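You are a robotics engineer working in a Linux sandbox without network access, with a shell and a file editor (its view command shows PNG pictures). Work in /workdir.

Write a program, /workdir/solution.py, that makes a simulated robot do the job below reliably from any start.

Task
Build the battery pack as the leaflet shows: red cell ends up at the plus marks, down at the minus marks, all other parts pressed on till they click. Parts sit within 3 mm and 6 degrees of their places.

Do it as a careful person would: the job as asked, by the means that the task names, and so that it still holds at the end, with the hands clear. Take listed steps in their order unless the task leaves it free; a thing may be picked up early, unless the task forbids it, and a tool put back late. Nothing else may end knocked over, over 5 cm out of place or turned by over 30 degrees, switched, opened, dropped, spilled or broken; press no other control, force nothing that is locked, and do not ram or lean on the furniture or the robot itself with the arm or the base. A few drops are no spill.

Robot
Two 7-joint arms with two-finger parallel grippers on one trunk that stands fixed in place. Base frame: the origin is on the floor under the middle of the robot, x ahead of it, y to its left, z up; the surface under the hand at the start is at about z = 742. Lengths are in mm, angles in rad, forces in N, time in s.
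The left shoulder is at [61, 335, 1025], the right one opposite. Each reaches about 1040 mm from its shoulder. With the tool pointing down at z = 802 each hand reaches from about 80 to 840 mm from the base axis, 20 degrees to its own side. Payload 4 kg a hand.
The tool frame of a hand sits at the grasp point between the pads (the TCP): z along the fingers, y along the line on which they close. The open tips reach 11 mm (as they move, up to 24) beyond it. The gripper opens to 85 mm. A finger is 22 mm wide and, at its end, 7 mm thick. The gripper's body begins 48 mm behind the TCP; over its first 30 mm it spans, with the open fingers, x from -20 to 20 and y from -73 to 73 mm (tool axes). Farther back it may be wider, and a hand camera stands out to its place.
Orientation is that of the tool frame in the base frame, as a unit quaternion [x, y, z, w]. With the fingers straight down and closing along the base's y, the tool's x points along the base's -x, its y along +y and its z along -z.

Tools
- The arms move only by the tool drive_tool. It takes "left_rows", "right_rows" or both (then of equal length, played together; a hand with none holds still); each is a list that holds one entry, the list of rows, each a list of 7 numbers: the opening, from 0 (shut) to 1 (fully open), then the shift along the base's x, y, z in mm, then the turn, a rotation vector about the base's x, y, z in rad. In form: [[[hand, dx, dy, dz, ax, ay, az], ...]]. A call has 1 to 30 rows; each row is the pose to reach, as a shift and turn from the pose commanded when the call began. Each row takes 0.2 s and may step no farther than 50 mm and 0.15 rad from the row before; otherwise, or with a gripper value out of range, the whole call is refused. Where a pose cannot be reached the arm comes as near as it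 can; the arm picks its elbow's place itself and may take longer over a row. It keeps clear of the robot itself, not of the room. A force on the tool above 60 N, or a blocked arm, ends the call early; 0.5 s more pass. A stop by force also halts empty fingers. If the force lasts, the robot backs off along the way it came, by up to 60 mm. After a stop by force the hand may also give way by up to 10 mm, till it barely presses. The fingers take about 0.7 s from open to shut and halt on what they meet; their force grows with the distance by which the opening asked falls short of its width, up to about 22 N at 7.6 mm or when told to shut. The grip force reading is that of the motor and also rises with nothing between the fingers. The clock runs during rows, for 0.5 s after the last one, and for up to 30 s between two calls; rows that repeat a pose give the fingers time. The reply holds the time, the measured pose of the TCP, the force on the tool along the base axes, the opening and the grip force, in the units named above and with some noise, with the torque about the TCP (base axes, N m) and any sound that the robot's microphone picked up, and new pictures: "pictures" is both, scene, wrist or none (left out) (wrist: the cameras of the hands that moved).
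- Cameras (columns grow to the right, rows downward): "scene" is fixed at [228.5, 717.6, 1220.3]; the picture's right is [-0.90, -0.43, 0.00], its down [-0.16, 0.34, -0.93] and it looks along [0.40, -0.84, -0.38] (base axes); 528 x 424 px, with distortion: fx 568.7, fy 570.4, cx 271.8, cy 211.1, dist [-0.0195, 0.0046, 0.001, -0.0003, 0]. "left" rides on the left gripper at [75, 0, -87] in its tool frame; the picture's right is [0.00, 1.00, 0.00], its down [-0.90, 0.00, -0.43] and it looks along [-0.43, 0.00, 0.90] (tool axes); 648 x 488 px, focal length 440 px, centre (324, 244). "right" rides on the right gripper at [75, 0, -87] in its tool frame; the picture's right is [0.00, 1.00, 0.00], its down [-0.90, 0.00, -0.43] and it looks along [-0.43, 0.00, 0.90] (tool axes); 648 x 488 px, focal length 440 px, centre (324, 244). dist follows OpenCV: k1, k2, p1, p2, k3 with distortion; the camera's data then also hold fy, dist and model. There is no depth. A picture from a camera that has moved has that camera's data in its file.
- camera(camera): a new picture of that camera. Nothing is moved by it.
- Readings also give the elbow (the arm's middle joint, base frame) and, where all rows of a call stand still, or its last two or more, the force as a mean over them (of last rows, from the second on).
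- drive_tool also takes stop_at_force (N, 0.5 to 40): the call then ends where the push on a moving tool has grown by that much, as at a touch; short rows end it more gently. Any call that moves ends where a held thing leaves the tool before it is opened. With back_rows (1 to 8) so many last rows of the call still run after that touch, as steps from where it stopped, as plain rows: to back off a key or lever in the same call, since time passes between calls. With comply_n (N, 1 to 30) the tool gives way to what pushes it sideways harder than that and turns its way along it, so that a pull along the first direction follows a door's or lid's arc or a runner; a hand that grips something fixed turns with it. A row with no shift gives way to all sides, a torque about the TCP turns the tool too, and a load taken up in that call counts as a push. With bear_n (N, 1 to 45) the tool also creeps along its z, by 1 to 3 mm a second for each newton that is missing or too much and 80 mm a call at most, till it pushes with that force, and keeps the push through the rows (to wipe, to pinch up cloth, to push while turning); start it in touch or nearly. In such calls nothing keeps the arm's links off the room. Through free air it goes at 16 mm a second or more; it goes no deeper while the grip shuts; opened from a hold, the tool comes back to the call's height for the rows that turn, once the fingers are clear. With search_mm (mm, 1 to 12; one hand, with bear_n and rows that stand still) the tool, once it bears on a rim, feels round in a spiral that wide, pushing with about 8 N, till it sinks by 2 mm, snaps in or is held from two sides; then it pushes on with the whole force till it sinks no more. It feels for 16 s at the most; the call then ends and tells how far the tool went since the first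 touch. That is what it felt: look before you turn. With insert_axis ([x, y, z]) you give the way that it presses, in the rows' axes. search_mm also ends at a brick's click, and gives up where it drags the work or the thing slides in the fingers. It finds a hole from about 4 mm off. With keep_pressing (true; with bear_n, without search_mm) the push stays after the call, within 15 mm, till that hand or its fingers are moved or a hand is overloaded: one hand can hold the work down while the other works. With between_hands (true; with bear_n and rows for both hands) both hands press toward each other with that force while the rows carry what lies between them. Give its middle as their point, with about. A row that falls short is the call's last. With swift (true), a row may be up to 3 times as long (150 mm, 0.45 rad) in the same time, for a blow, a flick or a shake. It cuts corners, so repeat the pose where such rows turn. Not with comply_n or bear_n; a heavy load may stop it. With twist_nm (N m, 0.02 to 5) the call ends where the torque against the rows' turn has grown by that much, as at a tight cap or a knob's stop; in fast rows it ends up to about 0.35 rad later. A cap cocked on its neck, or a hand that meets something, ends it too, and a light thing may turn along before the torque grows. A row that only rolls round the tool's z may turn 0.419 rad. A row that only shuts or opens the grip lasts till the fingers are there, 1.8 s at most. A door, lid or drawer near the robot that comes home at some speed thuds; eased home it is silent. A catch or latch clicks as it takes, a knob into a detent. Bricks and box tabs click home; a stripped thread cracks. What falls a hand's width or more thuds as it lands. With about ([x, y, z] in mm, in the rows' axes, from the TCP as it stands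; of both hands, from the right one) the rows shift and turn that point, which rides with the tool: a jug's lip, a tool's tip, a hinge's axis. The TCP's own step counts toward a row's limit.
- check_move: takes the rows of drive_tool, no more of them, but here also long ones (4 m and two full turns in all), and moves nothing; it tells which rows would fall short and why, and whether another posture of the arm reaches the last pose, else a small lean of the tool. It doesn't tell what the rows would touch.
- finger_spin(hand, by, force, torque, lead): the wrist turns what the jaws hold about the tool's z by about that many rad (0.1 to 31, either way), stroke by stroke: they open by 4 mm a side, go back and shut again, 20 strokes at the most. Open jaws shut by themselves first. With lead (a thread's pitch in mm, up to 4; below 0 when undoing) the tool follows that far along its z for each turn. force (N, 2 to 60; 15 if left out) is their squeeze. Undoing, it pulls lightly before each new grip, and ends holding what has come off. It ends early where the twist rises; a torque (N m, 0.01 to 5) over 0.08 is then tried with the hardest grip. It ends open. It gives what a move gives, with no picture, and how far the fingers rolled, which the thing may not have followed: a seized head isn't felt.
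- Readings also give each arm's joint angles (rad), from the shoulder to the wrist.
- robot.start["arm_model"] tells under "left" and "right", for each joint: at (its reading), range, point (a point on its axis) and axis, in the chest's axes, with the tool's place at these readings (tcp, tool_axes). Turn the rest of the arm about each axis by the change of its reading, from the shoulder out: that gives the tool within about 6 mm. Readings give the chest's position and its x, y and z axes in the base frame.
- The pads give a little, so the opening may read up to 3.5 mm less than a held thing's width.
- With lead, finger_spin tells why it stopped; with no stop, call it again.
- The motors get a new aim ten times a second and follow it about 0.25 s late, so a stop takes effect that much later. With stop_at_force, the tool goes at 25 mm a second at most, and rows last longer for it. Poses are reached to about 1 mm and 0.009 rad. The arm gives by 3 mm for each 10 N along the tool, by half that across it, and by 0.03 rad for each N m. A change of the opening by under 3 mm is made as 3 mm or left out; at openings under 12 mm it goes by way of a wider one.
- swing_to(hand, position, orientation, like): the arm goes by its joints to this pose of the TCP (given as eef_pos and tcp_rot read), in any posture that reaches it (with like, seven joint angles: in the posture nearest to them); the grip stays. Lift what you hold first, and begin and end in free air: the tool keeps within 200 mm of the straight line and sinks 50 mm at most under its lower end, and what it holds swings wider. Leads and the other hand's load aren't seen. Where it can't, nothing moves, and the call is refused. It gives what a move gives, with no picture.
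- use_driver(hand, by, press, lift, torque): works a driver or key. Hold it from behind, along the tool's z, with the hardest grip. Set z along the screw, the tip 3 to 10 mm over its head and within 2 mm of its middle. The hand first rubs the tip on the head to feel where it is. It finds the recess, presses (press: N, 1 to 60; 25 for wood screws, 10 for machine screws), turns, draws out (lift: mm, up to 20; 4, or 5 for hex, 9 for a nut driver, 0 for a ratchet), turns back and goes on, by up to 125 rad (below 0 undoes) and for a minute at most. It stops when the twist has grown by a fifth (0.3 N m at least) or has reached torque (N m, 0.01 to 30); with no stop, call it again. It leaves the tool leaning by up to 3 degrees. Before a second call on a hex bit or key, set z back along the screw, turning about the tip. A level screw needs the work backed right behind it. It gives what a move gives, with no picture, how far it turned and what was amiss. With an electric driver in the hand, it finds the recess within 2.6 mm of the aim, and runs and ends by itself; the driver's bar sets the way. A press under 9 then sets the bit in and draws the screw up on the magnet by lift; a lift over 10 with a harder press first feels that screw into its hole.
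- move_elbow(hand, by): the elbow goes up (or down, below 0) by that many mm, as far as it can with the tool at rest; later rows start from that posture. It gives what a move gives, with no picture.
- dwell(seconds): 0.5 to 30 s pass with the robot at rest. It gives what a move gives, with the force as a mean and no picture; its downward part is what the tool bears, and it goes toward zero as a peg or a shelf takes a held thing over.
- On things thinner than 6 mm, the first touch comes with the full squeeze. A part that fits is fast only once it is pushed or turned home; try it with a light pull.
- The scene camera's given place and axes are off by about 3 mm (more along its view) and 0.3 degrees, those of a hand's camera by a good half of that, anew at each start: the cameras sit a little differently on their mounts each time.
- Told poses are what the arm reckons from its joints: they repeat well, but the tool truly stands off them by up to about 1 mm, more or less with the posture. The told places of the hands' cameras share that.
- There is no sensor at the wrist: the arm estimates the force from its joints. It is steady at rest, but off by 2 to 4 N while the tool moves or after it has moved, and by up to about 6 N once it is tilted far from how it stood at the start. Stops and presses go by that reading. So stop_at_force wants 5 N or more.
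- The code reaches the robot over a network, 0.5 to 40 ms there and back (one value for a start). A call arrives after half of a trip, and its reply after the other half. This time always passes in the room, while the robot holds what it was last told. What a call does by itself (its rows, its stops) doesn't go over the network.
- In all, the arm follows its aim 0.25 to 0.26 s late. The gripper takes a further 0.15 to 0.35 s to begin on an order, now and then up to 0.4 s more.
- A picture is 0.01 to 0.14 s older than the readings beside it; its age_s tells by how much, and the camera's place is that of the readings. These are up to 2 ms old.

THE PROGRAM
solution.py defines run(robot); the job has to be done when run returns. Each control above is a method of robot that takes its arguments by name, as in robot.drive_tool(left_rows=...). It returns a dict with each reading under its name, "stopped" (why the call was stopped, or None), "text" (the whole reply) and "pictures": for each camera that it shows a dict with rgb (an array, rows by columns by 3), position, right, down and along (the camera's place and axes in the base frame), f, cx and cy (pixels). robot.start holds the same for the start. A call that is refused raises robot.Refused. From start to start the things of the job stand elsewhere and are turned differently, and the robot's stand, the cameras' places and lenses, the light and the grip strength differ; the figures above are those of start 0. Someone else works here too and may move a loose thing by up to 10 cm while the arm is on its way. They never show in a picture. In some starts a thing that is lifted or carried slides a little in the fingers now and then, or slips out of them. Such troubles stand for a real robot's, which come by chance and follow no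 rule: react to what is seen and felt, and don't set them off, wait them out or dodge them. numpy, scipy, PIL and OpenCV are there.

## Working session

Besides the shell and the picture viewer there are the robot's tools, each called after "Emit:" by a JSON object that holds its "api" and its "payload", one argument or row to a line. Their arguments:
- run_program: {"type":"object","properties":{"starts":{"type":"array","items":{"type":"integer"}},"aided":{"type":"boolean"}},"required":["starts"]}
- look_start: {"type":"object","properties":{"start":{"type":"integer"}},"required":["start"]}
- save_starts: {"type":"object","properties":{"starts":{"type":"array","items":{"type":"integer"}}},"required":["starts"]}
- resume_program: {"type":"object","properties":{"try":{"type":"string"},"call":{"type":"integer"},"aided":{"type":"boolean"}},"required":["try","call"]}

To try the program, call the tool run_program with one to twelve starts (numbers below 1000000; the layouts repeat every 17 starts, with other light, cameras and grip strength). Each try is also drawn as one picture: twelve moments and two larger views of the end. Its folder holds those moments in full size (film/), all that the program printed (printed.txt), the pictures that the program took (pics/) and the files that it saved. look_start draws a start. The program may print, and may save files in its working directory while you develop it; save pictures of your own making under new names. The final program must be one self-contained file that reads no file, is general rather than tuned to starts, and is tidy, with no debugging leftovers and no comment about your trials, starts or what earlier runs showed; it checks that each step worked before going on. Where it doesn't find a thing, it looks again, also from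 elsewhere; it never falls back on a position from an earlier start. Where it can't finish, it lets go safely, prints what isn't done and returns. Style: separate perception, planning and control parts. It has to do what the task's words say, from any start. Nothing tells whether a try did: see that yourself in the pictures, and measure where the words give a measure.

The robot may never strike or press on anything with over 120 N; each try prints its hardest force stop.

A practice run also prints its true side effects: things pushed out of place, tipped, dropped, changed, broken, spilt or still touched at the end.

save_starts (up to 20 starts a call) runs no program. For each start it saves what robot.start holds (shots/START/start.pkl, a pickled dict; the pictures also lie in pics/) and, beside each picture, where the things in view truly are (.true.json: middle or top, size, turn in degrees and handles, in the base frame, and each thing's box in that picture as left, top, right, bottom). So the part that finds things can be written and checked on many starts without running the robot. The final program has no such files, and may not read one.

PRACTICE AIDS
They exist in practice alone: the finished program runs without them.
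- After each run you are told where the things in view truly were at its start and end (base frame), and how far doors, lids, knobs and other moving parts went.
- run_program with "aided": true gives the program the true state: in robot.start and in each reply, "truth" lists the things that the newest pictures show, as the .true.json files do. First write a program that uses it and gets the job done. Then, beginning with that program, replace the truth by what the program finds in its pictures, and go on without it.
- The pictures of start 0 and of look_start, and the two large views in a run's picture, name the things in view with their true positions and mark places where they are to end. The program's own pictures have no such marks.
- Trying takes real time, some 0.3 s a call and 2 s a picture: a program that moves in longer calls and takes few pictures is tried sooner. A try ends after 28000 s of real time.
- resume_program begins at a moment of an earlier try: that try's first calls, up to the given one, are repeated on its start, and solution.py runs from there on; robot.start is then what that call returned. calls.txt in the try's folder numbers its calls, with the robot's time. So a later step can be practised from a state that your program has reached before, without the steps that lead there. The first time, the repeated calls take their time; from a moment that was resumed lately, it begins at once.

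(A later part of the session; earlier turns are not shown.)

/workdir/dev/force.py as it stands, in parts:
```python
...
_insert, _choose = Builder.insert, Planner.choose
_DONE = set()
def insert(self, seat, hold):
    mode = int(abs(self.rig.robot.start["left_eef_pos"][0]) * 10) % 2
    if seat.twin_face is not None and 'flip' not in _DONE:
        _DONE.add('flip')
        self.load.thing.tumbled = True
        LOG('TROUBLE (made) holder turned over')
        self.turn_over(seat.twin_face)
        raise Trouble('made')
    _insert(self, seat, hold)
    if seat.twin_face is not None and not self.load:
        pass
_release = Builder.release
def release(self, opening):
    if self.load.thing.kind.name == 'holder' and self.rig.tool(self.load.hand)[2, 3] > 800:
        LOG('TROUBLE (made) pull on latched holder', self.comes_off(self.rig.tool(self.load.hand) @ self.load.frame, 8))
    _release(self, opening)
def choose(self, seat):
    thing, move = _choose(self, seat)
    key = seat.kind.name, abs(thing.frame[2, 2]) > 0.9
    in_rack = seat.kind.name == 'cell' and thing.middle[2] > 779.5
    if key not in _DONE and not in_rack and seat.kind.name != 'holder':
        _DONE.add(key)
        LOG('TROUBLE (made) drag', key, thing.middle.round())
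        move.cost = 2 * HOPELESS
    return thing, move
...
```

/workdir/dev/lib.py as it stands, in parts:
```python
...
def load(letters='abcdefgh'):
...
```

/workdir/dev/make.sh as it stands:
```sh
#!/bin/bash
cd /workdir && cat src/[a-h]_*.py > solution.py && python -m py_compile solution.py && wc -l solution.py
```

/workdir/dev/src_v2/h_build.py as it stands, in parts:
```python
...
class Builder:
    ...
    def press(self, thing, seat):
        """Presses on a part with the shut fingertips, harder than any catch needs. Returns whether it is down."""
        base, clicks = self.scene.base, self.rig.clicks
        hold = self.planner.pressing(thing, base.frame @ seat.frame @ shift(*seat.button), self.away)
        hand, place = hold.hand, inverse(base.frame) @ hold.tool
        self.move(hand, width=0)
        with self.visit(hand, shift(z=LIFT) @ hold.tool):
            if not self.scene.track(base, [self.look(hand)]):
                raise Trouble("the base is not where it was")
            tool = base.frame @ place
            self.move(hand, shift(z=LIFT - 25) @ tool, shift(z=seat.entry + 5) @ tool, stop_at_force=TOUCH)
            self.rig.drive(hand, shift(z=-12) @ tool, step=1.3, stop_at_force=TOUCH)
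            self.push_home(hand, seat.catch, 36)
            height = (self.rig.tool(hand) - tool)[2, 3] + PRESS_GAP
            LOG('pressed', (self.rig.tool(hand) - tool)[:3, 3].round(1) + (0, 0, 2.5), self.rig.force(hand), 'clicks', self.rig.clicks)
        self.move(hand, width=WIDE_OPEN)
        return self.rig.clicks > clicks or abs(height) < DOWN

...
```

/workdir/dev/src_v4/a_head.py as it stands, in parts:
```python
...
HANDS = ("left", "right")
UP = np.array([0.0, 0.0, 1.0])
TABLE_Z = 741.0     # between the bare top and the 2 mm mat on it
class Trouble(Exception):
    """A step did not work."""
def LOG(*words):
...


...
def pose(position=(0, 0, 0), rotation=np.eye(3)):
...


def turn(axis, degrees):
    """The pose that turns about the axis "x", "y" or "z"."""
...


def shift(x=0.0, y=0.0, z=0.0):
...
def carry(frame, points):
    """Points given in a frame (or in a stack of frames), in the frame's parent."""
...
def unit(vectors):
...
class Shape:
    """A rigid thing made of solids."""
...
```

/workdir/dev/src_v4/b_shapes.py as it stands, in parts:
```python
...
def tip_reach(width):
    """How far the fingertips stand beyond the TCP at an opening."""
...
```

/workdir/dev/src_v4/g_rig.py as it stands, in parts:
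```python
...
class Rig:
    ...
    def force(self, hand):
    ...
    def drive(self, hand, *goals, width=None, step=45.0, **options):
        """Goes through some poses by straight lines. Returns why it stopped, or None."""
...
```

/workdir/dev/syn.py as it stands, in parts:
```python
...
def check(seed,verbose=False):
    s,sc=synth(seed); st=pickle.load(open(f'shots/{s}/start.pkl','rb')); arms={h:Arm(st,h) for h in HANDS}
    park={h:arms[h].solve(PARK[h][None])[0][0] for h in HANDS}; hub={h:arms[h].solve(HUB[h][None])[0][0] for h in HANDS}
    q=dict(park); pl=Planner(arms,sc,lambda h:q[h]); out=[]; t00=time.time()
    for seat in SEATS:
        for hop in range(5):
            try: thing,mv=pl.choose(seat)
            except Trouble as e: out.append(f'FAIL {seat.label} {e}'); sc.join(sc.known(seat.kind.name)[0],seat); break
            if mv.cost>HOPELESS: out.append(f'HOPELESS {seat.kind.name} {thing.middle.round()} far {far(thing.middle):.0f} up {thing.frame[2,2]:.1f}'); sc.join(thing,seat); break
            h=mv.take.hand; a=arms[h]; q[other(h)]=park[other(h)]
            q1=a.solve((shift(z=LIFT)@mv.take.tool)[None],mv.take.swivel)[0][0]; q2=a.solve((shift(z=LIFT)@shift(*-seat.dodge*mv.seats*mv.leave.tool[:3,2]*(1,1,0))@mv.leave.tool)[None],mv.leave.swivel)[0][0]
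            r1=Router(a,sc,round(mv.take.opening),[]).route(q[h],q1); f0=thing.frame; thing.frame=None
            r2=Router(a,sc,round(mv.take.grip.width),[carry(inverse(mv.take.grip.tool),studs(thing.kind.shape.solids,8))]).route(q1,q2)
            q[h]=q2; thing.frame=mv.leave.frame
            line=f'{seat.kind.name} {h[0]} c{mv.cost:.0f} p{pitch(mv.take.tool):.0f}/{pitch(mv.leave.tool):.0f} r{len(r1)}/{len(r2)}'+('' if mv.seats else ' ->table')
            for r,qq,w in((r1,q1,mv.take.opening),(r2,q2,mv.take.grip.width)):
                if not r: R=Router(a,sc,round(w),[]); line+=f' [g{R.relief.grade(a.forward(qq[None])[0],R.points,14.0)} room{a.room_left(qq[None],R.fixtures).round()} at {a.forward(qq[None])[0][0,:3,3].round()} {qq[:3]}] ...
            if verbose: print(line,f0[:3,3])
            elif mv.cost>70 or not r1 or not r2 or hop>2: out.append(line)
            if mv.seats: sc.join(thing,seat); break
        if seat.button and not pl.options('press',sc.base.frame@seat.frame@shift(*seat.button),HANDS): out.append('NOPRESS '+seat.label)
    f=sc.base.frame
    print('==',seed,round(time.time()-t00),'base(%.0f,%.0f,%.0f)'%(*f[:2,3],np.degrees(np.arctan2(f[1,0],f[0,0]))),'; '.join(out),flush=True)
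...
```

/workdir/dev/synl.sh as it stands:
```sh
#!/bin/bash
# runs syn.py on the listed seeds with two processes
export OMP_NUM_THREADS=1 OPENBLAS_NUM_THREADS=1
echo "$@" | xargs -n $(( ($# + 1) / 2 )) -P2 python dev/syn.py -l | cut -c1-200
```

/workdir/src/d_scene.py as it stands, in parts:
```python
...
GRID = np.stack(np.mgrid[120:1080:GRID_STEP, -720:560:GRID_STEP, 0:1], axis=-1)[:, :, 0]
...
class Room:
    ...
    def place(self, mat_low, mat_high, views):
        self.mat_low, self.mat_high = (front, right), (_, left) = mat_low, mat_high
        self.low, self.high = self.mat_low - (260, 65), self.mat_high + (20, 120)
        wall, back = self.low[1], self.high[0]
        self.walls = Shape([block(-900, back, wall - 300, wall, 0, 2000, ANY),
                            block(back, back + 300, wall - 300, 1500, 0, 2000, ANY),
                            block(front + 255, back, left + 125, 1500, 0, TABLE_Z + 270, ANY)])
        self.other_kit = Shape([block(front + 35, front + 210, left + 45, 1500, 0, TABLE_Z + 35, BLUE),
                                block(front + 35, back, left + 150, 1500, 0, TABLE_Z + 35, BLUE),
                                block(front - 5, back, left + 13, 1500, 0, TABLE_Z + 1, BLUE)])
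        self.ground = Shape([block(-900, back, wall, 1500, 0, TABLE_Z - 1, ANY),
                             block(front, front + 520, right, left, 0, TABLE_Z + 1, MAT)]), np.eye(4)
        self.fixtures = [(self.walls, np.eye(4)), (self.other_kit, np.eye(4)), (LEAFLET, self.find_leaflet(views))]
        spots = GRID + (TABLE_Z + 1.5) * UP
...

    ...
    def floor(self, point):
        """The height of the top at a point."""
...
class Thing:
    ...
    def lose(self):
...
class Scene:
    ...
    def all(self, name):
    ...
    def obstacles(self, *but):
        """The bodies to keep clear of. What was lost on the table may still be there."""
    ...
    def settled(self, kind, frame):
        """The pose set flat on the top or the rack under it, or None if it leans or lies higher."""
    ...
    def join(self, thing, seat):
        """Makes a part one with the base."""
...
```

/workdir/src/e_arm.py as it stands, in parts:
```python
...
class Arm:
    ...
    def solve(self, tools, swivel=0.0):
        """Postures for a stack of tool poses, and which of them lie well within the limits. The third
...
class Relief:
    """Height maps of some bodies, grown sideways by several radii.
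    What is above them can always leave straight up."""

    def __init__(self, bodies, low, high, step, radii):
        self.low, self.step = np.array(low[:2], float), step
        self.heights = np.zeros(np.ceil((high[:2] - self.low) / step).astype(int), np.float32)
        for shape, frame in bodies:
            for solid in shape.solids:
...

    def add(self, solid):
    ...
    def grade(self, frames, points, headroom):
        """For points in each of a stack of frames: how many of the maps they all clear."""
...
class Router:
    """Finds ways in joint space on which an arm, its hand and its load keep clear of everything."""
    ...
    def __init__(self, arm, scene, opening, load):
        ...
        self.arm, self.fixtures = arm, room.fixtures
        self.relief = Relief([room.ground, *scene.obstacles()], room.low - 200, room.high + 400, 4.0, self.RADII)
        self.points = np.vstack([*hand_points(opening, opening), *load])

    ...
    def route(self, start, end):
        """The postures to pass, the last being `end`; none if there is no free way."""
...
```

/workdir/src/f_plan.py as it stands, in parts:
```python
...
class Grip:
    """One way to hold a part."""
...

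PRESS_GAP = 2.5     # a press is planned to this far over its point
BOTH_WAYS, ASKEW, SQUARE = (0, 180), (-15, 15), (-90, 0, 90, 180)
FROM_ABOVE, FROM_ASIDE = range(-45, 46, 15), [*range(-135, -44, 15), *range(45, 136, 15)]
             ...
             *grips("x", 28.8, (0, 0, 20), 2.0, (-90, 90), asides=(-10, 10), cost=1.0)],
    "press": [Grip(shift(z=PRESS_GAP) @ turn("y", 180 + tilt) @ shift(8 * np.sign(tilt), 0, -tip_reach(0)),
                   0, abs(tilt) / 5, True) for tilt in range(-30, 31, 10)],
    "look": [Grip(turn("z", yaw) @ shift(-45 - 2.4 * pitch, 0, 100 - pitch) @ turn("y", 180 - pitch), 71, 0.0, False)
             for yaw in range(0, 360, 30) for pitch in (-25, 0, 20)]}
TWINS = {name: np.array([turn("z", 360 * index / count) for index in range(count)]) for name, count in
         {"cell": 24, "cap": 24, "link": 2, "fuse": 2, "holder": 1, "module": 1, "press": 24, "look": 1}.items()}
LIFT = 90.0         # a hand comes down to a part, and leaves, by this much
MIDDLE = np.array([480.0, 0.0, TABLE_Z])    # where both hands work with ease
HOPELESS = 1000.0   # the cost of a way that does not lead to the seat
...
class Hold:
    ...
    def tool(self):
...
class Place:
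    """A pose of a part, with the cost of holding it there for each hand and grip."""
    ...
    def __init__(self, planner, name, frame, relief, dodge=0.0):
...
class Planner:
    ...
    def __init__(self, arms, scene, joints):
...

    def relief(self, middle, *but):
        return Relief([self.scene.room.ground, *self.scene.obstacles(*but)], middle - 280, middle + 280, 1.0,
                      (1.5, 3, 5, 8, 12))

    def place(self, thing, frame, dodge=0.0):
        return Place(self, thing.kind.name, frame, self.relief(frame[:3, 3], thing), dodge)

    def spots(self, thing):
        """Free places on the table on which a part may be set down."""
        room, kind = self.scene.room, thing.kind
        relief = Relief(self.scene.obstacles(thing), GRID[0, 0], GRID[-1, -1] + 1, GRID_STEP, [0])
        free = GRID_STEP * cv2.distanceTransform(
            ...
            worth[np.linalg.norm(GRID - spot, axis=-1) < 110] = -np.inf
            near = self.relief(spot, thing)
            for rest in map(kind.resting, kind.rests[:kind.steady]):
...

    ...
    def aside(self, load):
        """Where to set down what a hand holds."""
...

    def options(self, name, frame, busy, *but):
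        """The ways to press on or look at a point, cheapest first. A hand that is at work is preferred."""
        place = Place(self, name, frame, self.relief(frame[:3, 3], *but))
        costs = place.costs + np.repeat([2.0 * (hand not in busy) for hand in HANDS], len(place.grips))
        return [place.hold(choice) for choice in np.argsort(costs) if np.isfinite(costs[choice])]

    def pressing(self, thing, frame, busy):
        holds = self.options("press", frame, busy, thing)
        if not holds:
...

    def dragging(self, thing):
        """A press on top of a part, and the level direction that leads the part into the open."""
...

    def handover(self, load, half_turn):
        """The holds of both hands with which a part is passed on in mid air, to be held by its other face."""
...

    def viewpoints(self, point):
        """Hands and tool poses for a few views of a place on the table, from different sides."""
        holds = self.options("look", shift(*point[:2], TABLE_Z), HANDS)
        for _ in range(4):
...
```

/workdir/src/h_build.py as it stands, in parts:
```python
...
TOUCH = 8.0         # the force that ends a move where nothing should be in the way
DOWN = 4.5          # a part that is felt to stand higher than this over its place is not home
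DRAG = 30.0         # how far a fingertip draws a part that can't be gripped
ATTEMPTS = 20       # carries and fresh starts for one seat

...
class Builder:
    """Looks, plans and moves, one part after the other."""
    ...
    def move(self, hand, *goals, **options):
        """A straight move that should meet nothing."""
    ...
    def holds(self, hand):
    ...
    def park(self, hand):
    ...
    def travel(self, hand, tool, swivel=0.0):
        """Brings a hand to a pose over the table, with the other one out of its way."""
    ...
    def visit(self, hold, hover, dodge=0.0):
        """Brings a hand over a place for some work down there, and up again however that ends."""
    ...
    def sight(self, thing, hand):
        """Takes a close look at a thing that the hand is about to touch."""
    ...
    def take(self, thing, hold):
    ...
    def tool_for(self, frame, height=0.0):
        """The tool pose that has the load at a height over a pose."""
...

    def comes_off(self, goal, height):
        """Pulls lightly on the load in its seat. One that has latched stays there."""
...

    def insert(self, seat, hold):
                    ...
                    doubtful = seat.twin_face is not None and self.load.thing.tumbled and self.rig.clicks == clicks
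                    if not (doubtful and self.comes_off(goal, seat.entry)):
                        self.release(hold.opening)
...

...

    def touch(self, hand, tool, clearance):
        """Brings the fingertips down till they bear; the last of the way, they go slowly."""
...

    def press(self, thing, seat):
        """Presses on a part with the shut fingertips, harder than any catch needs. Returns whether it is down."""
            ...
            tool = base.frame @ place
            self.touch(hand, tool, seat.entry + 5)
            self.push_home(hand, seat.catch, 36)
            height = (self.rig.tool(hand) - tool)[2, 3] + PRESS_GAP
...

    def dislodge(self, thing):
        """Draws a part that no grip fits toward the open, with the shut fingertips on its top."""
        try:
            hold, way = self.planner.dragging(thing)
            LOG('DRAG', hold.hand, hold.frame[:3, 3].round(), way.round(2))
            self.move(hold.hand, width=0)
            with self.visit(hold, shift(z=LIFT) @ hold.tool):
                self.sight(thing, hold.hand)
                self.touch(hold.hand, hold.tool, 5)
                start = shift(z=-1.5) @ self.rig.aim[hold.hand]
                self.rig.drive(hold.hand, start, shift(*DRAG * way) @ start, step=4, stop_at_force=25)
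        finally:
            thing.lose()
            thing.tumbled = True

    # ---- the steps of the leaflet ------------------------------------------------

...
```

```bash
cd /workdir && for s in 34 36; do echo == $s; grep -E '^(TROUBLE|DRAG|found|eased|pulled|handover|REFUSED|PLAN the holder)' runs/042_start$s/log.txt | tail -n +17 | cut -c1-170; done
```

```text
== 34
found cap [ 686. -319.  756.] up [ 0. -0.  1.]
TROUBLE (made) drag ('cell', np.True_) [372.  69. 775.]
DRAG right [373.  66. 810.] [ 0.87 -0.5   0.  ]
found cell [406.  47. 751.] up [-0.  1. -0.]
TROUBLE (made) drag ('cell', np.False_) [406.  47. 751.]
DRAG left [403.  46. 761.] [ 0.71 -0.71  0.  ]
found cell [424.  30. 751.] up [ 0.  1. -0.]
PLAN the holder [687.  12. 751.] left seats 5.8 5
TROUBLE (made) holder turned over
handover 30.9 [-1.2  2.6  4.7] [-1.2  1.9 -2.1]
TROUBLE made
PLAN the holder [376. 156. 749.] right seats 5.0 7
eased [-0.1 -0.1 -0.6] [-1.2  0.3 -2.7]
pulled None [ 0.4  0.2 17.5] [-1.5  1.1 -3. ]
REFUSED [ 0.426  0.67   0.045  1.288 -0.037  1.182 -1.934] [-0.02  0.72 -0.    1.94 -1.55  1.58  1.09]
handover 30.9 [-0.3  2.6 -0.4] [-2.3  3.8  1.1]
PLAN the holder [376. 155. 749.] right seats 4.9 6
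eased [-0.3 -0.1  0.2] [-0.1  2.  -3.7]
pulled None [ 0.1 -0.9  6.2] [-0.3  2.6 -9.2]
TROUBLE (made) pull on latched holder True
TROUBLE (made) drag ('link', np.True_) [ 381. -294.  751.]
DRAG right [ 380. -291.  763.] [-0.71  0.71  0.  ]
found link [ 362. -276.  751.] up [ 0. -0.  1.]
TROUBLE (made) drag ('cap', np.True_) [ 686. -319.  756.]
DRAG right [ 686. -319.  771.] [-0.87  0.5   0.  ]
found cap [ 666. -308.  754.] up [-0.  1.  0.]
TROUBLE (made) drag ('cap', np.False_) [ 666. -308.  754.]
DRAG right [ 667. -306.  766.] [-0.87  0.5   0.  ]
found cap [ 656. -304.  754.] up [ 0.01  0.68 -0.73]
TROUBLE (made) drag ('module', np.True_) [407. -89. 750.]
DRAG left [405. -87. 760.] [0.87 0.5  0.  ]
found module [432. -74. 750.] up [0. 0. 1.]
TROUBLE (made) drag ('fuse', np.False_) [ 617. -340.  747.]
DRAG right [ 615. -339.  751.] [-0.97  0.26  0.  ]
found fuse [ 616. -342.  747.] up [0.   1.   0.03]
== 36
found cap [ 594. -138.  756.] up [-0.  0.  1.]
TROUBLE (made) drag ('cell', np.True_) [586. -87. 777.]
DRAG right [583. -87. 812.] [-0.71  0.71  0.  ]
found cell [531. -79. 751.] up [-0.  1. -0.]
TROUBLE (made) drag ('cell', np.False_) [531. -79. 751.]
DRAG left [534. -80. 761.] [0.5  0.87 0.  ]
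found cell [536. -71. 751.] up [ 0.  1. -0.]
PLAN the holder [ 771. -130.  751.] left seats 21.1 1
TROUBLE (made) holder turned over
handover 30.8 [ 2.5 -0.5 -2.6] [ 1.5  1.1 -2.7]
TROUBLE made
PLAN the holder [472.  16. 749.] right seats 4.8 7
eased [-0.4 -0.4 -0.6] [-0.7 -0.4 -1.2]
pulled None [-0.2 -0.  16.7] [-0.8 -0.6 -1.4]
handover 30.8 [ 2.3  2.8 -1.2] [ 2.5  1.  -0.2]
PLAN the holder [449. 124. 749.] right seats 4.4 6
eased [0.1 0.  0. ] [-0.9  2.7 -1.1]
pulled stopped in row 4 (right hand): the force on the tool changed by as much as was asked; the commanded pose now lies on the row's line, as far along as the tool got [
TROUBLE (made) pull on latched holder False
TROUBLE (made) drag ('link', np.True_) [ 449. -233.  751.]
DRAG right [ 451. -230.  763.] [0.87 0.5  0.  ]
found link [ 468. -221.  751.] up [-0.  0.  1.]
TROUBLE (made) drag ('cap', np.True_) [ 594. -138.  757.]
DRAG right [ 594. -138.  771.] [-0.5   0.87  0.  ]
found cap [ 583. -116.  754.] up [-0.  1. -0.]
TROUBLE (made) drag ('cap', np.False_) [ 583. -116.  754.]
DRAG right [ 585. -115.  766.] [-0.26  0.97  0.  ]
found cap [ 589. -113.  754.] up [-0.  1.  0.]
REFUSED [ 0.534  0.747  0.     1.805 -2.028  0.38  -1.112] [ 0.35  0.83  0.    1.23 -0.92  0.81  1.53]
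REFUSED [ 0.534  0.747  0.     1.805 -2.028  0.38  -1.112] [ 0.44  0.79  0.    1.52 -1.48  0.6   0.21]
TROUBLE (made) drag ('module', np.True_) [ 698. -442.  752.]
DRAG right [ 697. -439.  762.] [-0.5   0.87  0.  ]
found module [ 695. -438.  750.] up [-0.59 -0.01  0.81]
TROUBLE (made) drag ('module', np.False_) [ 695. -438.  750.]
DRAG right [ 697. -442.  766.] [-0.71  0.71  0.  ]
found module [ 695. -437.  752.] up [-0.56 -0.03  0.82]
TROUBLE (made) drag ('fuse', np.False_) [ 616. -443.  747.]
DRAG right [ 614. -443.  751.] [-0.5   0.87  0.  ]
found fuse [ 616. -442.  747.] up [-0.    1.    0.04]
```

```bash
cd /workdir
python - <<'EOF'
p='/workdir/src/f_plan.py'; s=open(p).read()
s=s.replace('''    def relief(self, middle, *but):
        return Relief([self.scene.room.ground, *self.scene.obstacles(*but)], middle - 280, middle + 280, 1.0,
                      (1.5, 3, 5, 8, 12))

    def place(self, thing, frame, dodge=0.0):
        return Place(self, thing.kind.name, frame, self.relief(frame[:3, 3], thing), dodge)
''','''    def relief(self, middle, bodies):
        return Relief([self.scene.room.ground, *bodies], middle - 280, middle + 280, 1.0, (1.5, 3, 5, 8, 12))

    def place(self, thing, frame, dodge=0.0):
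        return Place(self, thing.kind.name, frame, self.relief(frame[:3, 3], self.scene.obstacles(thing)), dodge)
''')
s=s.replace('''        room, kind = self.scene.room, thing.kind
        relief = Relief(self.scene.obstacles(thing), GRID''','''        room, kind, others = self.scene.room, thing.kind, self.scene.obstacles(thing)
        relief = Relief(others, GRID''').replace("near = self.relief(spot, thing)","near = self.relief(spot, others)")
s=s.replace('''    def options(self, name, frame, busy, *but):
        """The ways to press on or look at a point, cheapest first. A hand that is at work is preferred."""
        place = Place(self, name, frame, self.relief(frame[:3, 3], *but))
''','''    def options(self, name, frame, bodies, busy=HANDS):
        """The ways to touch or look at a point among some bodies, cheapest first. A busy hand is preferred."""
        place = Place(self, name, frame, self.relief(frame[:3, 3], bodies))
''')
s=s.replace('''self.options("press", frame, busy, thing)''','''self.options("press", frame, self.scene.obstacles(thing), busy)''')
s=s.replace('''self.options("look", shift(*point[:2], TABLE_Z), HANDS)''','''self.options("look", shift(*point[:2], TABLE_Z), self.scene.obstacles())''')
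old=s[s.index("    def dragging(self, thing):"):s.index("    def handover(self")]
new='''    def shoving(self, thing):
        """Where the shut fingertips come down beside a part, and the level way on which they push it into the open."""
        middle, others = thing.middle, self.scene.obstacles(thing)
        skin, relief = carry(thing.frame, thing.kind.shape.skin[0]), self.relief(middle, others)
        ways = np.array([turn("z", angle)[:3, 0] for angle in range(0, 360, 15)])
        upper = skin[skin[:, 2] > skin[:, 2].min() + 4]
        room = sum(relief.grade(np.array([pose(reach * way) for way in ways]), upper, 0) for reach in (4, 12, 25, 45))
        slimness = 1 - np.ptp(skin @ ways.T, axis=0) / (2 * thing.kind.shape.radius)
        worth = room + 4 * slimness + 3 * ways @ unit(MIDDLE - middle) + 2 * self.random.random(len(ways))
        height = max(skin[:, 2].max() - 7 - PRESS_GAP, TABLE_Z + 1)
        for way in ways[np.argsort(-worth)]:
            in_line = skin[abs((skin - middle) @ np.cross(way, UP)) < 12]
            start = middle + (((in_line - middle) @ way).min() - 15) * way
            swept = [(shape, pose(-share * SHOVE * way) @ frame) for shape, frame in others for share in (0, 0.5, 1)]
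            if holds := self.options("press", shift(*start[:2], height), [thing.body, *swept]):
                return holds[0], SHOVE * way
        raise Trouble(f"no hand can get at the {thing.kind.name}")

'''
s=s.replace(old,new)
s=s.replace('''MIDDLE = np.array''','''SHOVE = 45.0        # how far the fingertips go when they push a part that can't be gripped
MIDDLE = np.array''')
open(p,'w').write(s)

p='/workdir/src/h_build.py'; s=open(p).read()
s=s.replace("DRAG = 30.0         # how far a fingertip draws a part that can't be gripped\n","")
old=s[s.index("    def dislodge(self, thing):"):s.index("    # ---- the steps of the leaflet")]
new='''    def dislodge(self, thing):
        """Pushes a part that no grip fits toward the open, with the shut fingertips."""
        try:
            hold, way = self.planner.shoving(thing)
            LOG('DRAG', hold.hand, hold.frame[:3, 3].round(), way.round(0), hold.tool[:3, 2].round(2))
            self.move(hold.hand, width=0)
            with self.visit(hold, shift(z=LIFT) @ hold.tool):
                self.sight(thing, hold.hand)
                thing.tumbled = True
                self.move(hold.hand, shift(z=LIFT - 25) @ hold.tool, hold.tool, stop_at_force=TOUCH)
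                self.rig.drive(hold.hand, pose(way) @ hold.tool, step=4, stop_at_force=TOUCH)
        finally:
            thing.lose()

'''
s=s.replace(old,new)
old=s[s.index("    def touch(self, hand, tool, clearance):"):s.index("    def press(self, thing, seat):")]
s=s.replace(old,"")
s=s.replace('''            self.touch(hand, tool, seat.entry + 5)
''','''            self.move(hand, shift(z=LIFT - 25) @ tool, shift(z=seat.entry + 5) @ tool, stop_at_force=TOUCH)
            self.rig.drive(hand, shift(z=-12) @ tool, step=1.3, stop_at_force=TOUCH)
''')
old=s[s.index("    def comes_off(self"):s.index("    def insert(self")]
new='''    def comes_off(self):
        """Pulls lightly on the load in its seat. One that has latched takes up the weight of the pack."""
        hand, start = self.load.hand, self.rig.aim[self.load.hand]
        self.move(hand, shift(z=1.5) @ start)
        before = self.rig.force(hand)[2]
        stopped = self.rig.drive(hand, shift(z=7) @ start, step=1.0, stop_at_force=5)
        latched = stopped or self.rig.force(hand)[2] < before - 3
        LOG('pulled', bool(stopped), before, self.rig.force(hand))
        if latched:
            self.move(hand, start)
        return not latched

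'''
s=s.replace(old,new).replace("self.comes_off(goal, seat.entry)","self.comes_off()")
open(p,'w').write(s)

p='/workdir/dev/force.py'; s=open(p).read()
s=s.replace("self.comes_off(self.rig.tool(self.load.hand) @ self.load.frame, 8)","self.comes_off()")
open(p,'w').write(s)
for f in ('pl','syn'):
    p=f'/workdir/dev/{f}.py'; s=open(p).read()
    s=s.replace("shift(*seat.button),HANDS)","shift(*seat.button),sc.obstacles())")
    open(p,'w').write(s)
p='/workdir/dev/syn.py'; s=open(p).read()
old=s[s.index("            if mv.cost>HOPELESS:"):s.index("            h=mv.take.hand")]
new='''            if mv.cost>HOPELESS:
                out.append(f'shove {seat.kind.name} {thing.middle.round()}')
                try: hold,way=pl.shoving(thing)
                except Trouble: out.append('NOSHOVE'); sc.join(thing,seat); break
                a=arms[hold.hand]; q1=a.solve((shift(z=LIFT)@hold.tool)[None],hold.swivel)[0][0]
                if not Router(a,sc,0,[]).route(park[hold.hand],q1): out.append('NOROUTE')
                thing.frame=pose(way*0.75)@thing.frame; continue
'''
s=s.replace(old,new).replace("for hop in range(5):","for hop in range(8):").replace("hop>2:","hop>5:")
open(p,'w').write(s)
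EOF
time dev/synl.sh 9 19 28 34 45 48 61 95 119 6
```

```text
== 48 7 base(452,-205,-59) shove fuse [ 900. -487.  745.]; NOSHOVE
== 9 21 base(685,-187,-91) shove fuse [ 913. -470.  747.]; shove fuse [ 922. -437.  747.]; shove fuse [ 954. -429.  747.]; NOSHOVE
== 61 17 base(637,-187,-91) shove fuse [ 865. -470.  747.]; shove fuse [ 841. -446.  747.]
== 95 28 base(493,-90,81) shove fuse [ 865. -370.  747.]; shove fuse [ 841. -346.  747.]
== 19 35 base(500,-93,161) shove link [ 866. -317.  754.]; shove link [ 899. -326.  754.]; shove link [ 931. -317.  754.]; NOSHOVE
== 28 10 base(519,11,170) shove fuse [ 890. -366.  747.]
== 119 19 base(685,-135,89) shove fuse [ 769. -496.  745.]; shove fuse [ 745. -473.  745.]; shove fuse [ 721. -449.  745.]; shove fuse [ 697. -425.  745.]; shove fuse [ 680. -396.  745.]; shove fuse [
== 6 11 base(492,-11,137) fuse r c59 p45/45 r0/2 ->table [g[1] room[80.] at [ 857. -380.  857.] [0.18 1.   0.6 ]]
== 34 29 base(547,-170,-85) shove fuse [ 500. -426.  745.]; shove fuse [ 509. -393.  745.]; shove fuse [ 500. -361.  745.]; shove fuse [ 483. -331.  745.]; shove fuse [ 483. -298.  745.]; shove fuse [
== 45 11 base(599,-204,-88) shove fuse [ 842. -360.  747.]
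real	1m49.481s
user	3m9.292s
sys	0m0.761s
```

```bash
cd /workdir && grep -n "ground" src/*.py | cut -c1-140; python - <<'EOF'
p='/workdir/src/d_scene.py'; s=open(p).read()
old=s[s.index("        self.ground = Shape("):s.index("        self.fixtures = [")]
s=s.replace(old,"")
open(p,'w').write(s)
p='/workdir/src/e_arm.py'; s=open(p).read()
s=s.replace("def __init__(self, bodies, low, high, step, radii):","def __init__(self, bodies, floor, low, high, step, radii):")
s=s.replace("np.zeros(np.ceil((high[:2] - self.low) / step).astype(int), np.float32)","np.full(np.ceil((high[:2] - self.low) / step).astype(int), floor, np.float32)")
s=s.replace("Relief([room.ground, *scene.obstacles()], room.low","Relief(scene.obstacles(), TABLE_Z + 1, room.low")
s=s.replace('"""Height maps of some bodies, grown','"""Height maps of some bodies on a floor, grown')
open(p,'w').write(s)
p='/workdir/src/f_plan.py'; s=open(p).read()
s=s.replace("Relief([self.scene.room.ground, *bodies], middle - 280","Relief(bodies, self.scene.room.floor(middle), middle - 280")
s=s.replace("Relief(others, GRID[0, 0]","Relief(others, 0, GRID[0, 0]")
old=s[s.index("        for way in ways[np.argsort(-worth)]:"):s.index("    def handover(self")]
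new='''        for way, gap in itertools.product(ways[np.argsort(-worth)][:15], (15, 28)):
            in_line = skin[abs((skin - middle) @ np.cross(way, UP)) < 12]
            start, stroke = middle + (((in_line - middle) @ way).min() - gap) * way, (gap + SHOVE) * way
            swept = [(shape, pose(-share * stroke) @ frame) for shape, frame in others for share in (0, 0.5, 1)]
            if holds := self.options("shove", shift(*start[:2], height), [thing.body, *swept]):
                return holds[0], stroke
        raise Trouble(f"no hand can get at the {thing.kind.name}")

'''
s=s.replace(old,new)
s=s.replace("SHOVE = 45.0        # how far the fingertips go when they push a part that can't be gripped","SHOVE = 32.0        # how far the fingertips push a part that can't be gripped")
s=s.replace('''        worth = room + 4 * slimness + 3 * ways @ unit(MIDDLE - middle) + 2 * self.random.random(len(ways))
''','''        worth = room + 4 * slimness + ways @ (MIDDLE - middle) / 40 + 2 * self.random.random(len(ways))
''')
old=s[s.index('    "press": [Grip('):s.index('    "look": [')]
s=s.replace(old,'''    "press": [fingertips(tilt) for tilt in range(-30, 31, 10)],
    "shove": [fingertips(tilt) for tilt in range(-45, 46, 15)],
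''')
s=s.replace('''PRESS_GAP = 2.5     # a press is planned to this far over its point
''','''def fingertips(tilt):
    """The shut hand, tilted, with its lowest corner PRESS_GAP over a point."""
    tool = shift(z=PRESS_GAP) @ turn("y", 180 + tilt) @ shift(8 * np.sign(tilt), 0, -tip_reach(0))
    return Grip(tool, 0, abs(tilt) / 5, True)


PRESS_GAP = 2.5
''')
s=s.replace('"press": 24, "look": 1}','"press": 24, "shove": 24, "look": 1}')
open(p,'w').write(s)
p='/workdir/dev/syn.py'; s=open(p).read()
s=s.replace("thing.frame=pose(way*0.75)@thing.frame; continue","f=pose(unit(way)*SHOVE)@thing.frame; g=sc.settled(thing.kind,f); thing.frame=f if g is None else g; continue")
open(p,'w').write(s)
EOF
time dev/synl.sh 9 19 28 34 45 48 61 95 119 6
```

```text
src/d_scene.py:78:        self.ground = Shape([block(-900, back, wall, 1500, 0, TABLE_Z - 1, ANY),
src/e_arm.py:148:        self.relief = Relief([room.ground, *scene.obstacles()], room.low - 200, room.high + 400, 4.0, self.RADII)
src/f_plan.py:186:        return Relief([self.scene.room.ground, *bodies], middle - 280, middle + 280, 1.0, (1.5, 3, 5, 8, 12))
== 48 7 base(452,-205,-59) shove fuse [ 900. -487.  745.]; NOSHOVE
== 9 19 base(685,-187,-91) shove fuse [ 913. -470.  747.]; shove fuse [ 890. -447.  747.]; shove fuse [ 868. -425.  747.]
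== 61 17 base(637,-187,-91) shove fuse [ 865. -470.  747.]; shove fuse [ 842. -447.  747.]; shove fuse [ 820. -425.  747.]
== 19 29 base(500,-93,161) shove link [ 866. -317.  754.]
== 95 29 base(493,-90,81) shove fuse [ 865. -370.  747.]; shove fuse [ 842. -347.  747.]; shove fuse [ 820. -325.  747.]
== 28 11 base(519,11,170) shove fuse [ 890. -366.  747.]
== 119 13 base(685,-135,89) 
== 6 10 base(492,-11,137) fuse r c59 p45/45 r0/2 ->table [g[1] room[80.] at [ 857. -380.  857.] [0.18 1.   0.6 ]]
== 34 22 base(547,-170,-85) 
== 45 11 base(599,-204,-88) shove fuse [ 842. -360.  747.]
real	1m35.833s
user	2m51.053s
sys	0m0.782s
```

```bash
cd /workdir && python - <<'EOF'
p='/workdir/dev/force.py'; s=open(p).read()
old=s[s.index("def insert(self, seat, hold):"):s.index("_release = Builder.release")]
new='''_SIDE = [0]
def insert(self, seat, hold):
    if seat.twin_face is not None and 'side' not in _DONE and _SIDE[0] < 3:
        _SIDE[0] += 1
        spot, hand = self.planner.aside(self.load), self.load.hand
        for roll in (80, -80):
            frame = spot.frame @ shift(z=62) @ turn('x', roll) @ shift(z=-9)
            ok = self.arms[hand].solve(np.array([self.tool_for(frame, 0), self.tool_for(frame, 90)]))[1].all()
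            if ok:
                break
        self.travel(hand, self.tool_for(frame, 90))
        self.move(hand, self.tool_for(frame, 0), stop_at_force=6)
        LOG('TROUBLE (made) holder dropped askew', ok)
        thing = self.load.thing
        self.release(60)
        self.rig.drive(hand, shift(z=90) @ self.rig.aim[hand], step=10)
        thing.lose()
        thing.tumbled = True
        raise Trouble('made')
    _insert(self, seat, hold)
'''
s=s.replace(old,new)
s=s.replace("    in_rack =","    if seat.kind.name == 'holder' and not key[1]: _DONE.add('side')\n    in_rack =")
open(p,'w').write(s)
EOF
dev/make.sh; python dev/force.py
```

```text
2040 solution.py
```

Emit:
{"api": "run_program", "payload": {
  "starts": [35,37],
  "aided": true
}}

```text
start 35: the program ran to its end; ended at 1235 s after 551 calls; force stops 0; side effects: none; picture: runs/043_start35/film.png
truly, at the start (base frame, mm): battery pack base middle [568.0, -72.0, 783.0], turned -90.0 degrees; teal battery cell middle [497.0, 135.0, 777.0], turned 168.0 degrees; teal battery cell middle [553.0, 167.0, 781.0], turned -90.0 degrees; teal battery cell middle [593.0, 167.0, 781.0], turned -90.0 degrees; teal battery cell middle [640.0, 115.0, 777.0], turned 52.0 degrees; teal battery cell middle [533.0, 215.0, 781.0], turned -90.0 degrees; teal battery cell middle [573.0, 215.0, 781.0], turned -90.0 degrees; teal battery cell middle [773.0, 255.0, 777.0], turned 160.0 degrees; upper cell holder middle [434.0, -77.0, 749.0], turned -86.0 degrees; blue cell link middle [552.0, -294.0, 753.0], turned -115.0 degrees; blue cell link middle [751.0, -302.0, 753.0], turned 168.0 degrees; blue cell link middle [406.0, -258.0, 751.0], turned 19.0 degrees; red terminal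 cap middle [651.0, -341.0, 756.0], turned 25.0 degrees; green protection module middle [659.0, -96.0, 752.0], turned -107.0 degrees; orange blade fuse middle [425.0, -311.0, 745.0], turned -27.0 degrees; cell rack middle [573.0, 191.0, 752.0], turned 0.0 degrees
truly, at the end (base frame, mm): battery pack base middle [568.0, -72.0, 783.0], turned -90.0 degrees; teal battery cell middle [568.0, -149.0, 782.0], turned -104.0 degrees; teal battery cell middle [569.0, -45.0, 782.0], turned -151.0 degrees; teal battery cell middle [568.0, -18.0, 782.0], turned -58.0 degrees; teal battery cell middle [568.0, 8.0, 782.0], turned 88.0 degrees; teal battery cell middle [568.0, -70.0, 782.0], turned -138.0 degrees; upper cell holder middle [392.0, 405.0, 750.0], turned -30.0 degrees; blue cell link middle [552.0, -294.0, 753.0], turned -115.0 degrees; blue cell link middle [406.0, -258.0, 751.0], turned 19.0 degrees; red terminal cap middle [651.0, -341.0, 756.0], turned 25.0 degrees; green protection module middle [659.0, -96.0, 752.0], turned -107.0 degrees; orange blade fuse middle [425.0, -311.0, 745.0], turned -27.0 degrees
Stopped: the holder could not be fitted: the holder is not to be found. Not fitted: the holder, a link, a link, a link, the cap, the module, the fuse.

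start 37: the program ran to its end; ended at 996 s after 461 calls; force stops 0; side effects: none; picture: runs/043_start37/film.png
truly, at the start (base frame, mm): battery pack base middle [561.0, -113.0, 783.0], turned -95.0 degrees; teal battery cell middle [579.0, 104.0, 777.0], turned 121.0 degrees; teal battery cell middle [568.0, 191.0, 781.0], turned -94.0 degrees; teal battery cell middle [608.0, 189.0, 781.0], turned -94.0 degrees; teal battery cell middle [759.0, 193.0, 777.0], turned -148.0 degrees; teal battery cell middle [551.0, 240.0, 781.0], turned -94.0 degrees; teal battery cell middle [591.0, 238.0, 781.0], turned -94.0 degrees; teal battery cell middle [662.0, 238.0, 781.0], turned 35.0 degrees; upper cell holder middle [685.0, 3.0, 751.0], turned -87.0 degrees; blue cell link middle [387.0, -30.0, 751.0], turned -56.0 degrees; blue cell link middle [569.0, -378.0, 753.0], turned -2.0 degrees; blue cell link middle [810.0, -366.0, 753.0], turned 85.0 degrees; red terminal cap middle [477.0, -162.0, 756.0], turned 128.0 degrees; green protection module middle [411.0, -344.0, 750.0], turned 149.0 degrees; orange blade fuse middle [362.0, -206.0, 745.0], turned -23.0 degrees; fuse stand middle [673.0, -227.0, 750.0], turned 0.0 degrees
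truly, at the end (base frame, mm): battery pack base middle [560.0, -114.0, 783.0], turned -95.0 degrees; teal battery cell middle [553.0, -190.0, 782.0], turned -17.0 degrees; teal battery cell middle [563.0, -87.0, 782.0], turned -137.0 degrees; teal battery cell middle [565.0, -60.0, 782.0], turned -83.0 degrees; teal battery cell middle [558.0, -138.0, 782.0], turned 176.0 degrees; teal battery cell middle [555.0, -164.0, 782.0], turned -120.0 degrees; teal battery cell middle [568.0, -35.0, 782.0], turned 59.0 degrees; upper cell holder middle [560.0, -113.0, 818.0], turned -95.0 degrees; blue cell link middle [564.0, -74.0, 829.0], turned -95.0 degrees; blue cell link middle [559.0, -126.0, 829.0], turned 85.0 degrees; blue cell link middle [554.0, -177.0, 829.0], turned -95.0 degrees; red terminal cap middle [568.0, -35.0, 832.0], turned -161.0 degrees; green protection module middle [546.0, -270.0, 763.0], turned -95.0 degrees; orange blade fuse middle [574.0, 37.0, 766.0], turned 85.0 degrees
The battery pack is built.
```

```bash
cd /workdir && for s in 35 37; do echo == $s; grep -E '^(VIEW|TROUBLE|DRAG|found|pulled|handover|REFUSED|PLAN the holder)' runs/043_start$s/log.txt | awk '/^VIEW/{v=$2;next}{print "V" v, $0}' | tail -n +18 | cut -c1-150 | head -42; done
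```

```text
== 35
V TROUBLE (made) drag ('cell', np.True_) [498. 134. 777.]
V DRAG left [511. 156. 803.] [-24. -41.   0.] [ 0.  0. -1.]
V3 found cell [480.  93. 753.] up [-0.  1. -0.]
V12 TROUBLE the cell slipped out of the hand
V14 found cell [773. 255. 777.] up [ 0. -0.  1.]
V18 TROUBLE (made) drag ('cell', np.False_) [480.  93. 753.]
V18 DRAG right [459. 113. 753.] [ 33. -33.   0.] [ 0. -0. -1.]
V21 found cell [499.  82. 753.] up [-0.  1. -0.]
V24 TROUBLE the cell slipped out of the hand
V26 found cell [ 319. -134.  751.] up [-0.  1. -0.]
V44 PLAN the holder [434. -77. 749.] left seats 4.0 7
V45 TROUBLE (made) holder dropped askew True
V45 pulled False 3.4 [1.2 2.6 2.3]
V45 TROUBLE (made) pull on latched holder True
V45 TROUBLE made
V63 TROUBLE the holder is not to be found
V70 TROUBLE the holder is not to be found
V77 TROUBLE the holder is not to be found
V84 TROUBLE the holder is not to be found
V91 TROUBLE the holder is not to be found
V98 TROUBLE the holder is not to be found
V105 TROUBLE the holder is not to be found
V112 TROUBLE the holder is not to be found
V119 TROUBLE the holder is not to be found
V126 TROUBLE the holder is not to be found
V133 TROUBLE the holder is not to be found
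V140 TROUBLE the holder is not to be found
V147 TROUBLE the holder is not to be found
V154 TROUBLE the holder is not to be found
V161 TROUBLE the holder is not to be found
V168 TROUBLE the holder is not to be found
V175 TROUBLE the holder is not to be found
V182 TROUBLE the holder is not to be found
V189 TROUBLE the holder is not to be found
== 37
V4 TROUBLE (made) drag ('cell', np.True_) [579. 105. 777.]
V4 DRAG left [601. 118. 803.] [-41. -24.   0.] [ 0.  0. -1.]
V7 found cell [511. 107. 753.] up [ 0.  1. -0.]
V15 TROUBLE (made) drag ('cell', np.False_) [511. 107. 753.]
V15 DRAG right [492. 125. 754.] [ 33. -33.   0.] [ 0. -0. -1.]
V18 found cell [519.  99. 753.] up [-0.  1. -0.]
V34 PLAN the holder [685.   4. 751.] left seats 5.8 5
V35 REFUSED [ 0.342  0.738 -0.082  0.794 -0.18   1.356  1.194] [ 0.55  1.35  0.    0.8  -0.41  2.35  1.27]
V35 REFUSED [ 0.426  1.045 -0.099  0.794 -0.257  1.845  1.215] [ 0.55  1.35  0.    0.8  -0.41  2.35  1.27]
V35 REFUSED [ 0.337  1.241 -0.524  0.796 -0.037  2.046  1.023] [ 0.55  1.35  0.    0.8  -0.41  2.35  1.27]
V35 REFUSED [ 0.337  1.241 -0.524  0.796 -0.037  2.046  1.023] [ 0.44  1.29 -0.26  0.8  -0.22  2.2   1.15]
V35 TROUBLE the robot refused a move: it found no way there; nothing moved
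V36 PLAN the holder [320.  59. 749.] right seats 4.6 6
V37 TROUBLE (made) holder dropped askew True
V37 pulled False 1.0 [-0.8  2.3  0.3]
V37 TROUBLE (made) pull on latched holder True
V37 TROUBLE made
V39 found holder [324.  39. 749.] up [-0. -0.  1.]
V39 PLAN the holder [324.  39. 749.] right seats 4.6 6
V40 TROUBLE stopped in row 2 (right hand): the force on the tool changed by as much as was asked; the commanded pose now lies on the row's line, as fa
V48 PLAN the holder [428.  92. 749.] right seats 4.5 6
V51 pulled False 2.0 [-0.9  3.9  0. ]
V51 REFUSED [ 0.391  0.66  -0.033  1.314  0.024  1.175  1.051] [-0.02  0.72 -0.    1.95 -1.56  1.58 -2.04]
V51 handover 30.7 [-2.7  3.2  3.8] [-1.7  2.2 -0.2]
V52 PLAN the holder [320.  56. 749.] right seats 4.6 6
V55 pulled True -1.4 [-2.9 -0.2 -2.6]
V55 TROUBLE (made) pull on latched holder False
V56 TROUBLE (made) drag ('link', np.True_) [387. -31. 752.]
V56 DRAG left [364. -45. 754.] [41. 23.  0.] [ 0.  0. -1.]
V59 found link [425. -10. 751.] up [0. 0. 1.]
V73 TROUBLE (made) drag ('cap', np.True_) [ 477. -161.  757.]
V73 DRAG right [ 477. -188.  762.] [ 0. 47.  0.] [-0. -0. -1.]
V76 found cap [ 477. -124.  757.] up [0. 0. 1.]
V80 TROUBLE (made) drag ('module', np.True_) [ 411. -344.  750.]
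V80 DRAG right [ 411. -387.  751.] [ 0. 47.  0.] [ 0. -0. -1.]
V83 found module [ 411. -303.  750.] up [ 0. -0.  1.]
V87 TROUBLE (made) drag ('fuse', np.False_) [ 361. -206.  745.]
V87 DRAG right [ 330. -224.  742.] [41. 23.  0.] [-0.13 -0.22 -0.97]
V90 found fuse [ 384. -184.  745.] up [-0.    1.    0.03]
```

```bash
cd /workdir && dev/make.sh
(dev/synl.sh $(seq 120 239) > dev/syn2.txt 2>&1 &); sleep 570; wc -l dev/syn2.txt
```

```text
2040 solution.py
0 dev/syn2.txt
```

```bash
cd /workdir && sleep 575; pgrep -f syn.py | wc -l
```

```text
2
```

```bash
cd /workdir && for i in $(seq 57); do pgrep -f 'syn.py -l' >/dev/null || break; sleep 10; done; wc -l dev/syn2.txt; grep -v ') $' dev/syn2.txt
```

```text
120 dev/syn2.txt
== 182 14 base(488,-125,110) fuse r c87 p2/2 r2/1 ->table; fuse l c72 p36/52 r1/2
== 183 32 base(667,-171,88) shove fuse [ 901. -483.  747.]
== 194 21 base(658,-62,-112) shove fuse [ 890. -260.  747.]
== 141 40 base(492,-161,103) FAIL the fuse no hand can get at its place
== 143 13 base(592,-270,25) shove fuse [ 835. -560.  745.]; shove fuse [ 807. -544.  745.]
== 224 19 base(643,-173,-92) shove fuse [ 850. -471.  747.]
== 150 54 base(568,-118,-90) shove fuse [ 826. -469.  747.]
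== 231 12 base(500,-59,57) shove link [ 851. -358.  754.]; shove link [ 823. -342.  754.]
== 234 13 base(521,-70,-178) shove fuse [ 913. -370.  747.]; shove fuse [ 890. -347.  747.]; shove fuse [ 868. -325.  747.]
== 160 23 base(622,-216,-116) shove link [ 880. -494.  752.]
== 163 35 base(644,-125,90) shove link [ 921. -353.  754.]
== 177 27 base(568,-209,-117) shove link [ 875. -280.  754.]
```

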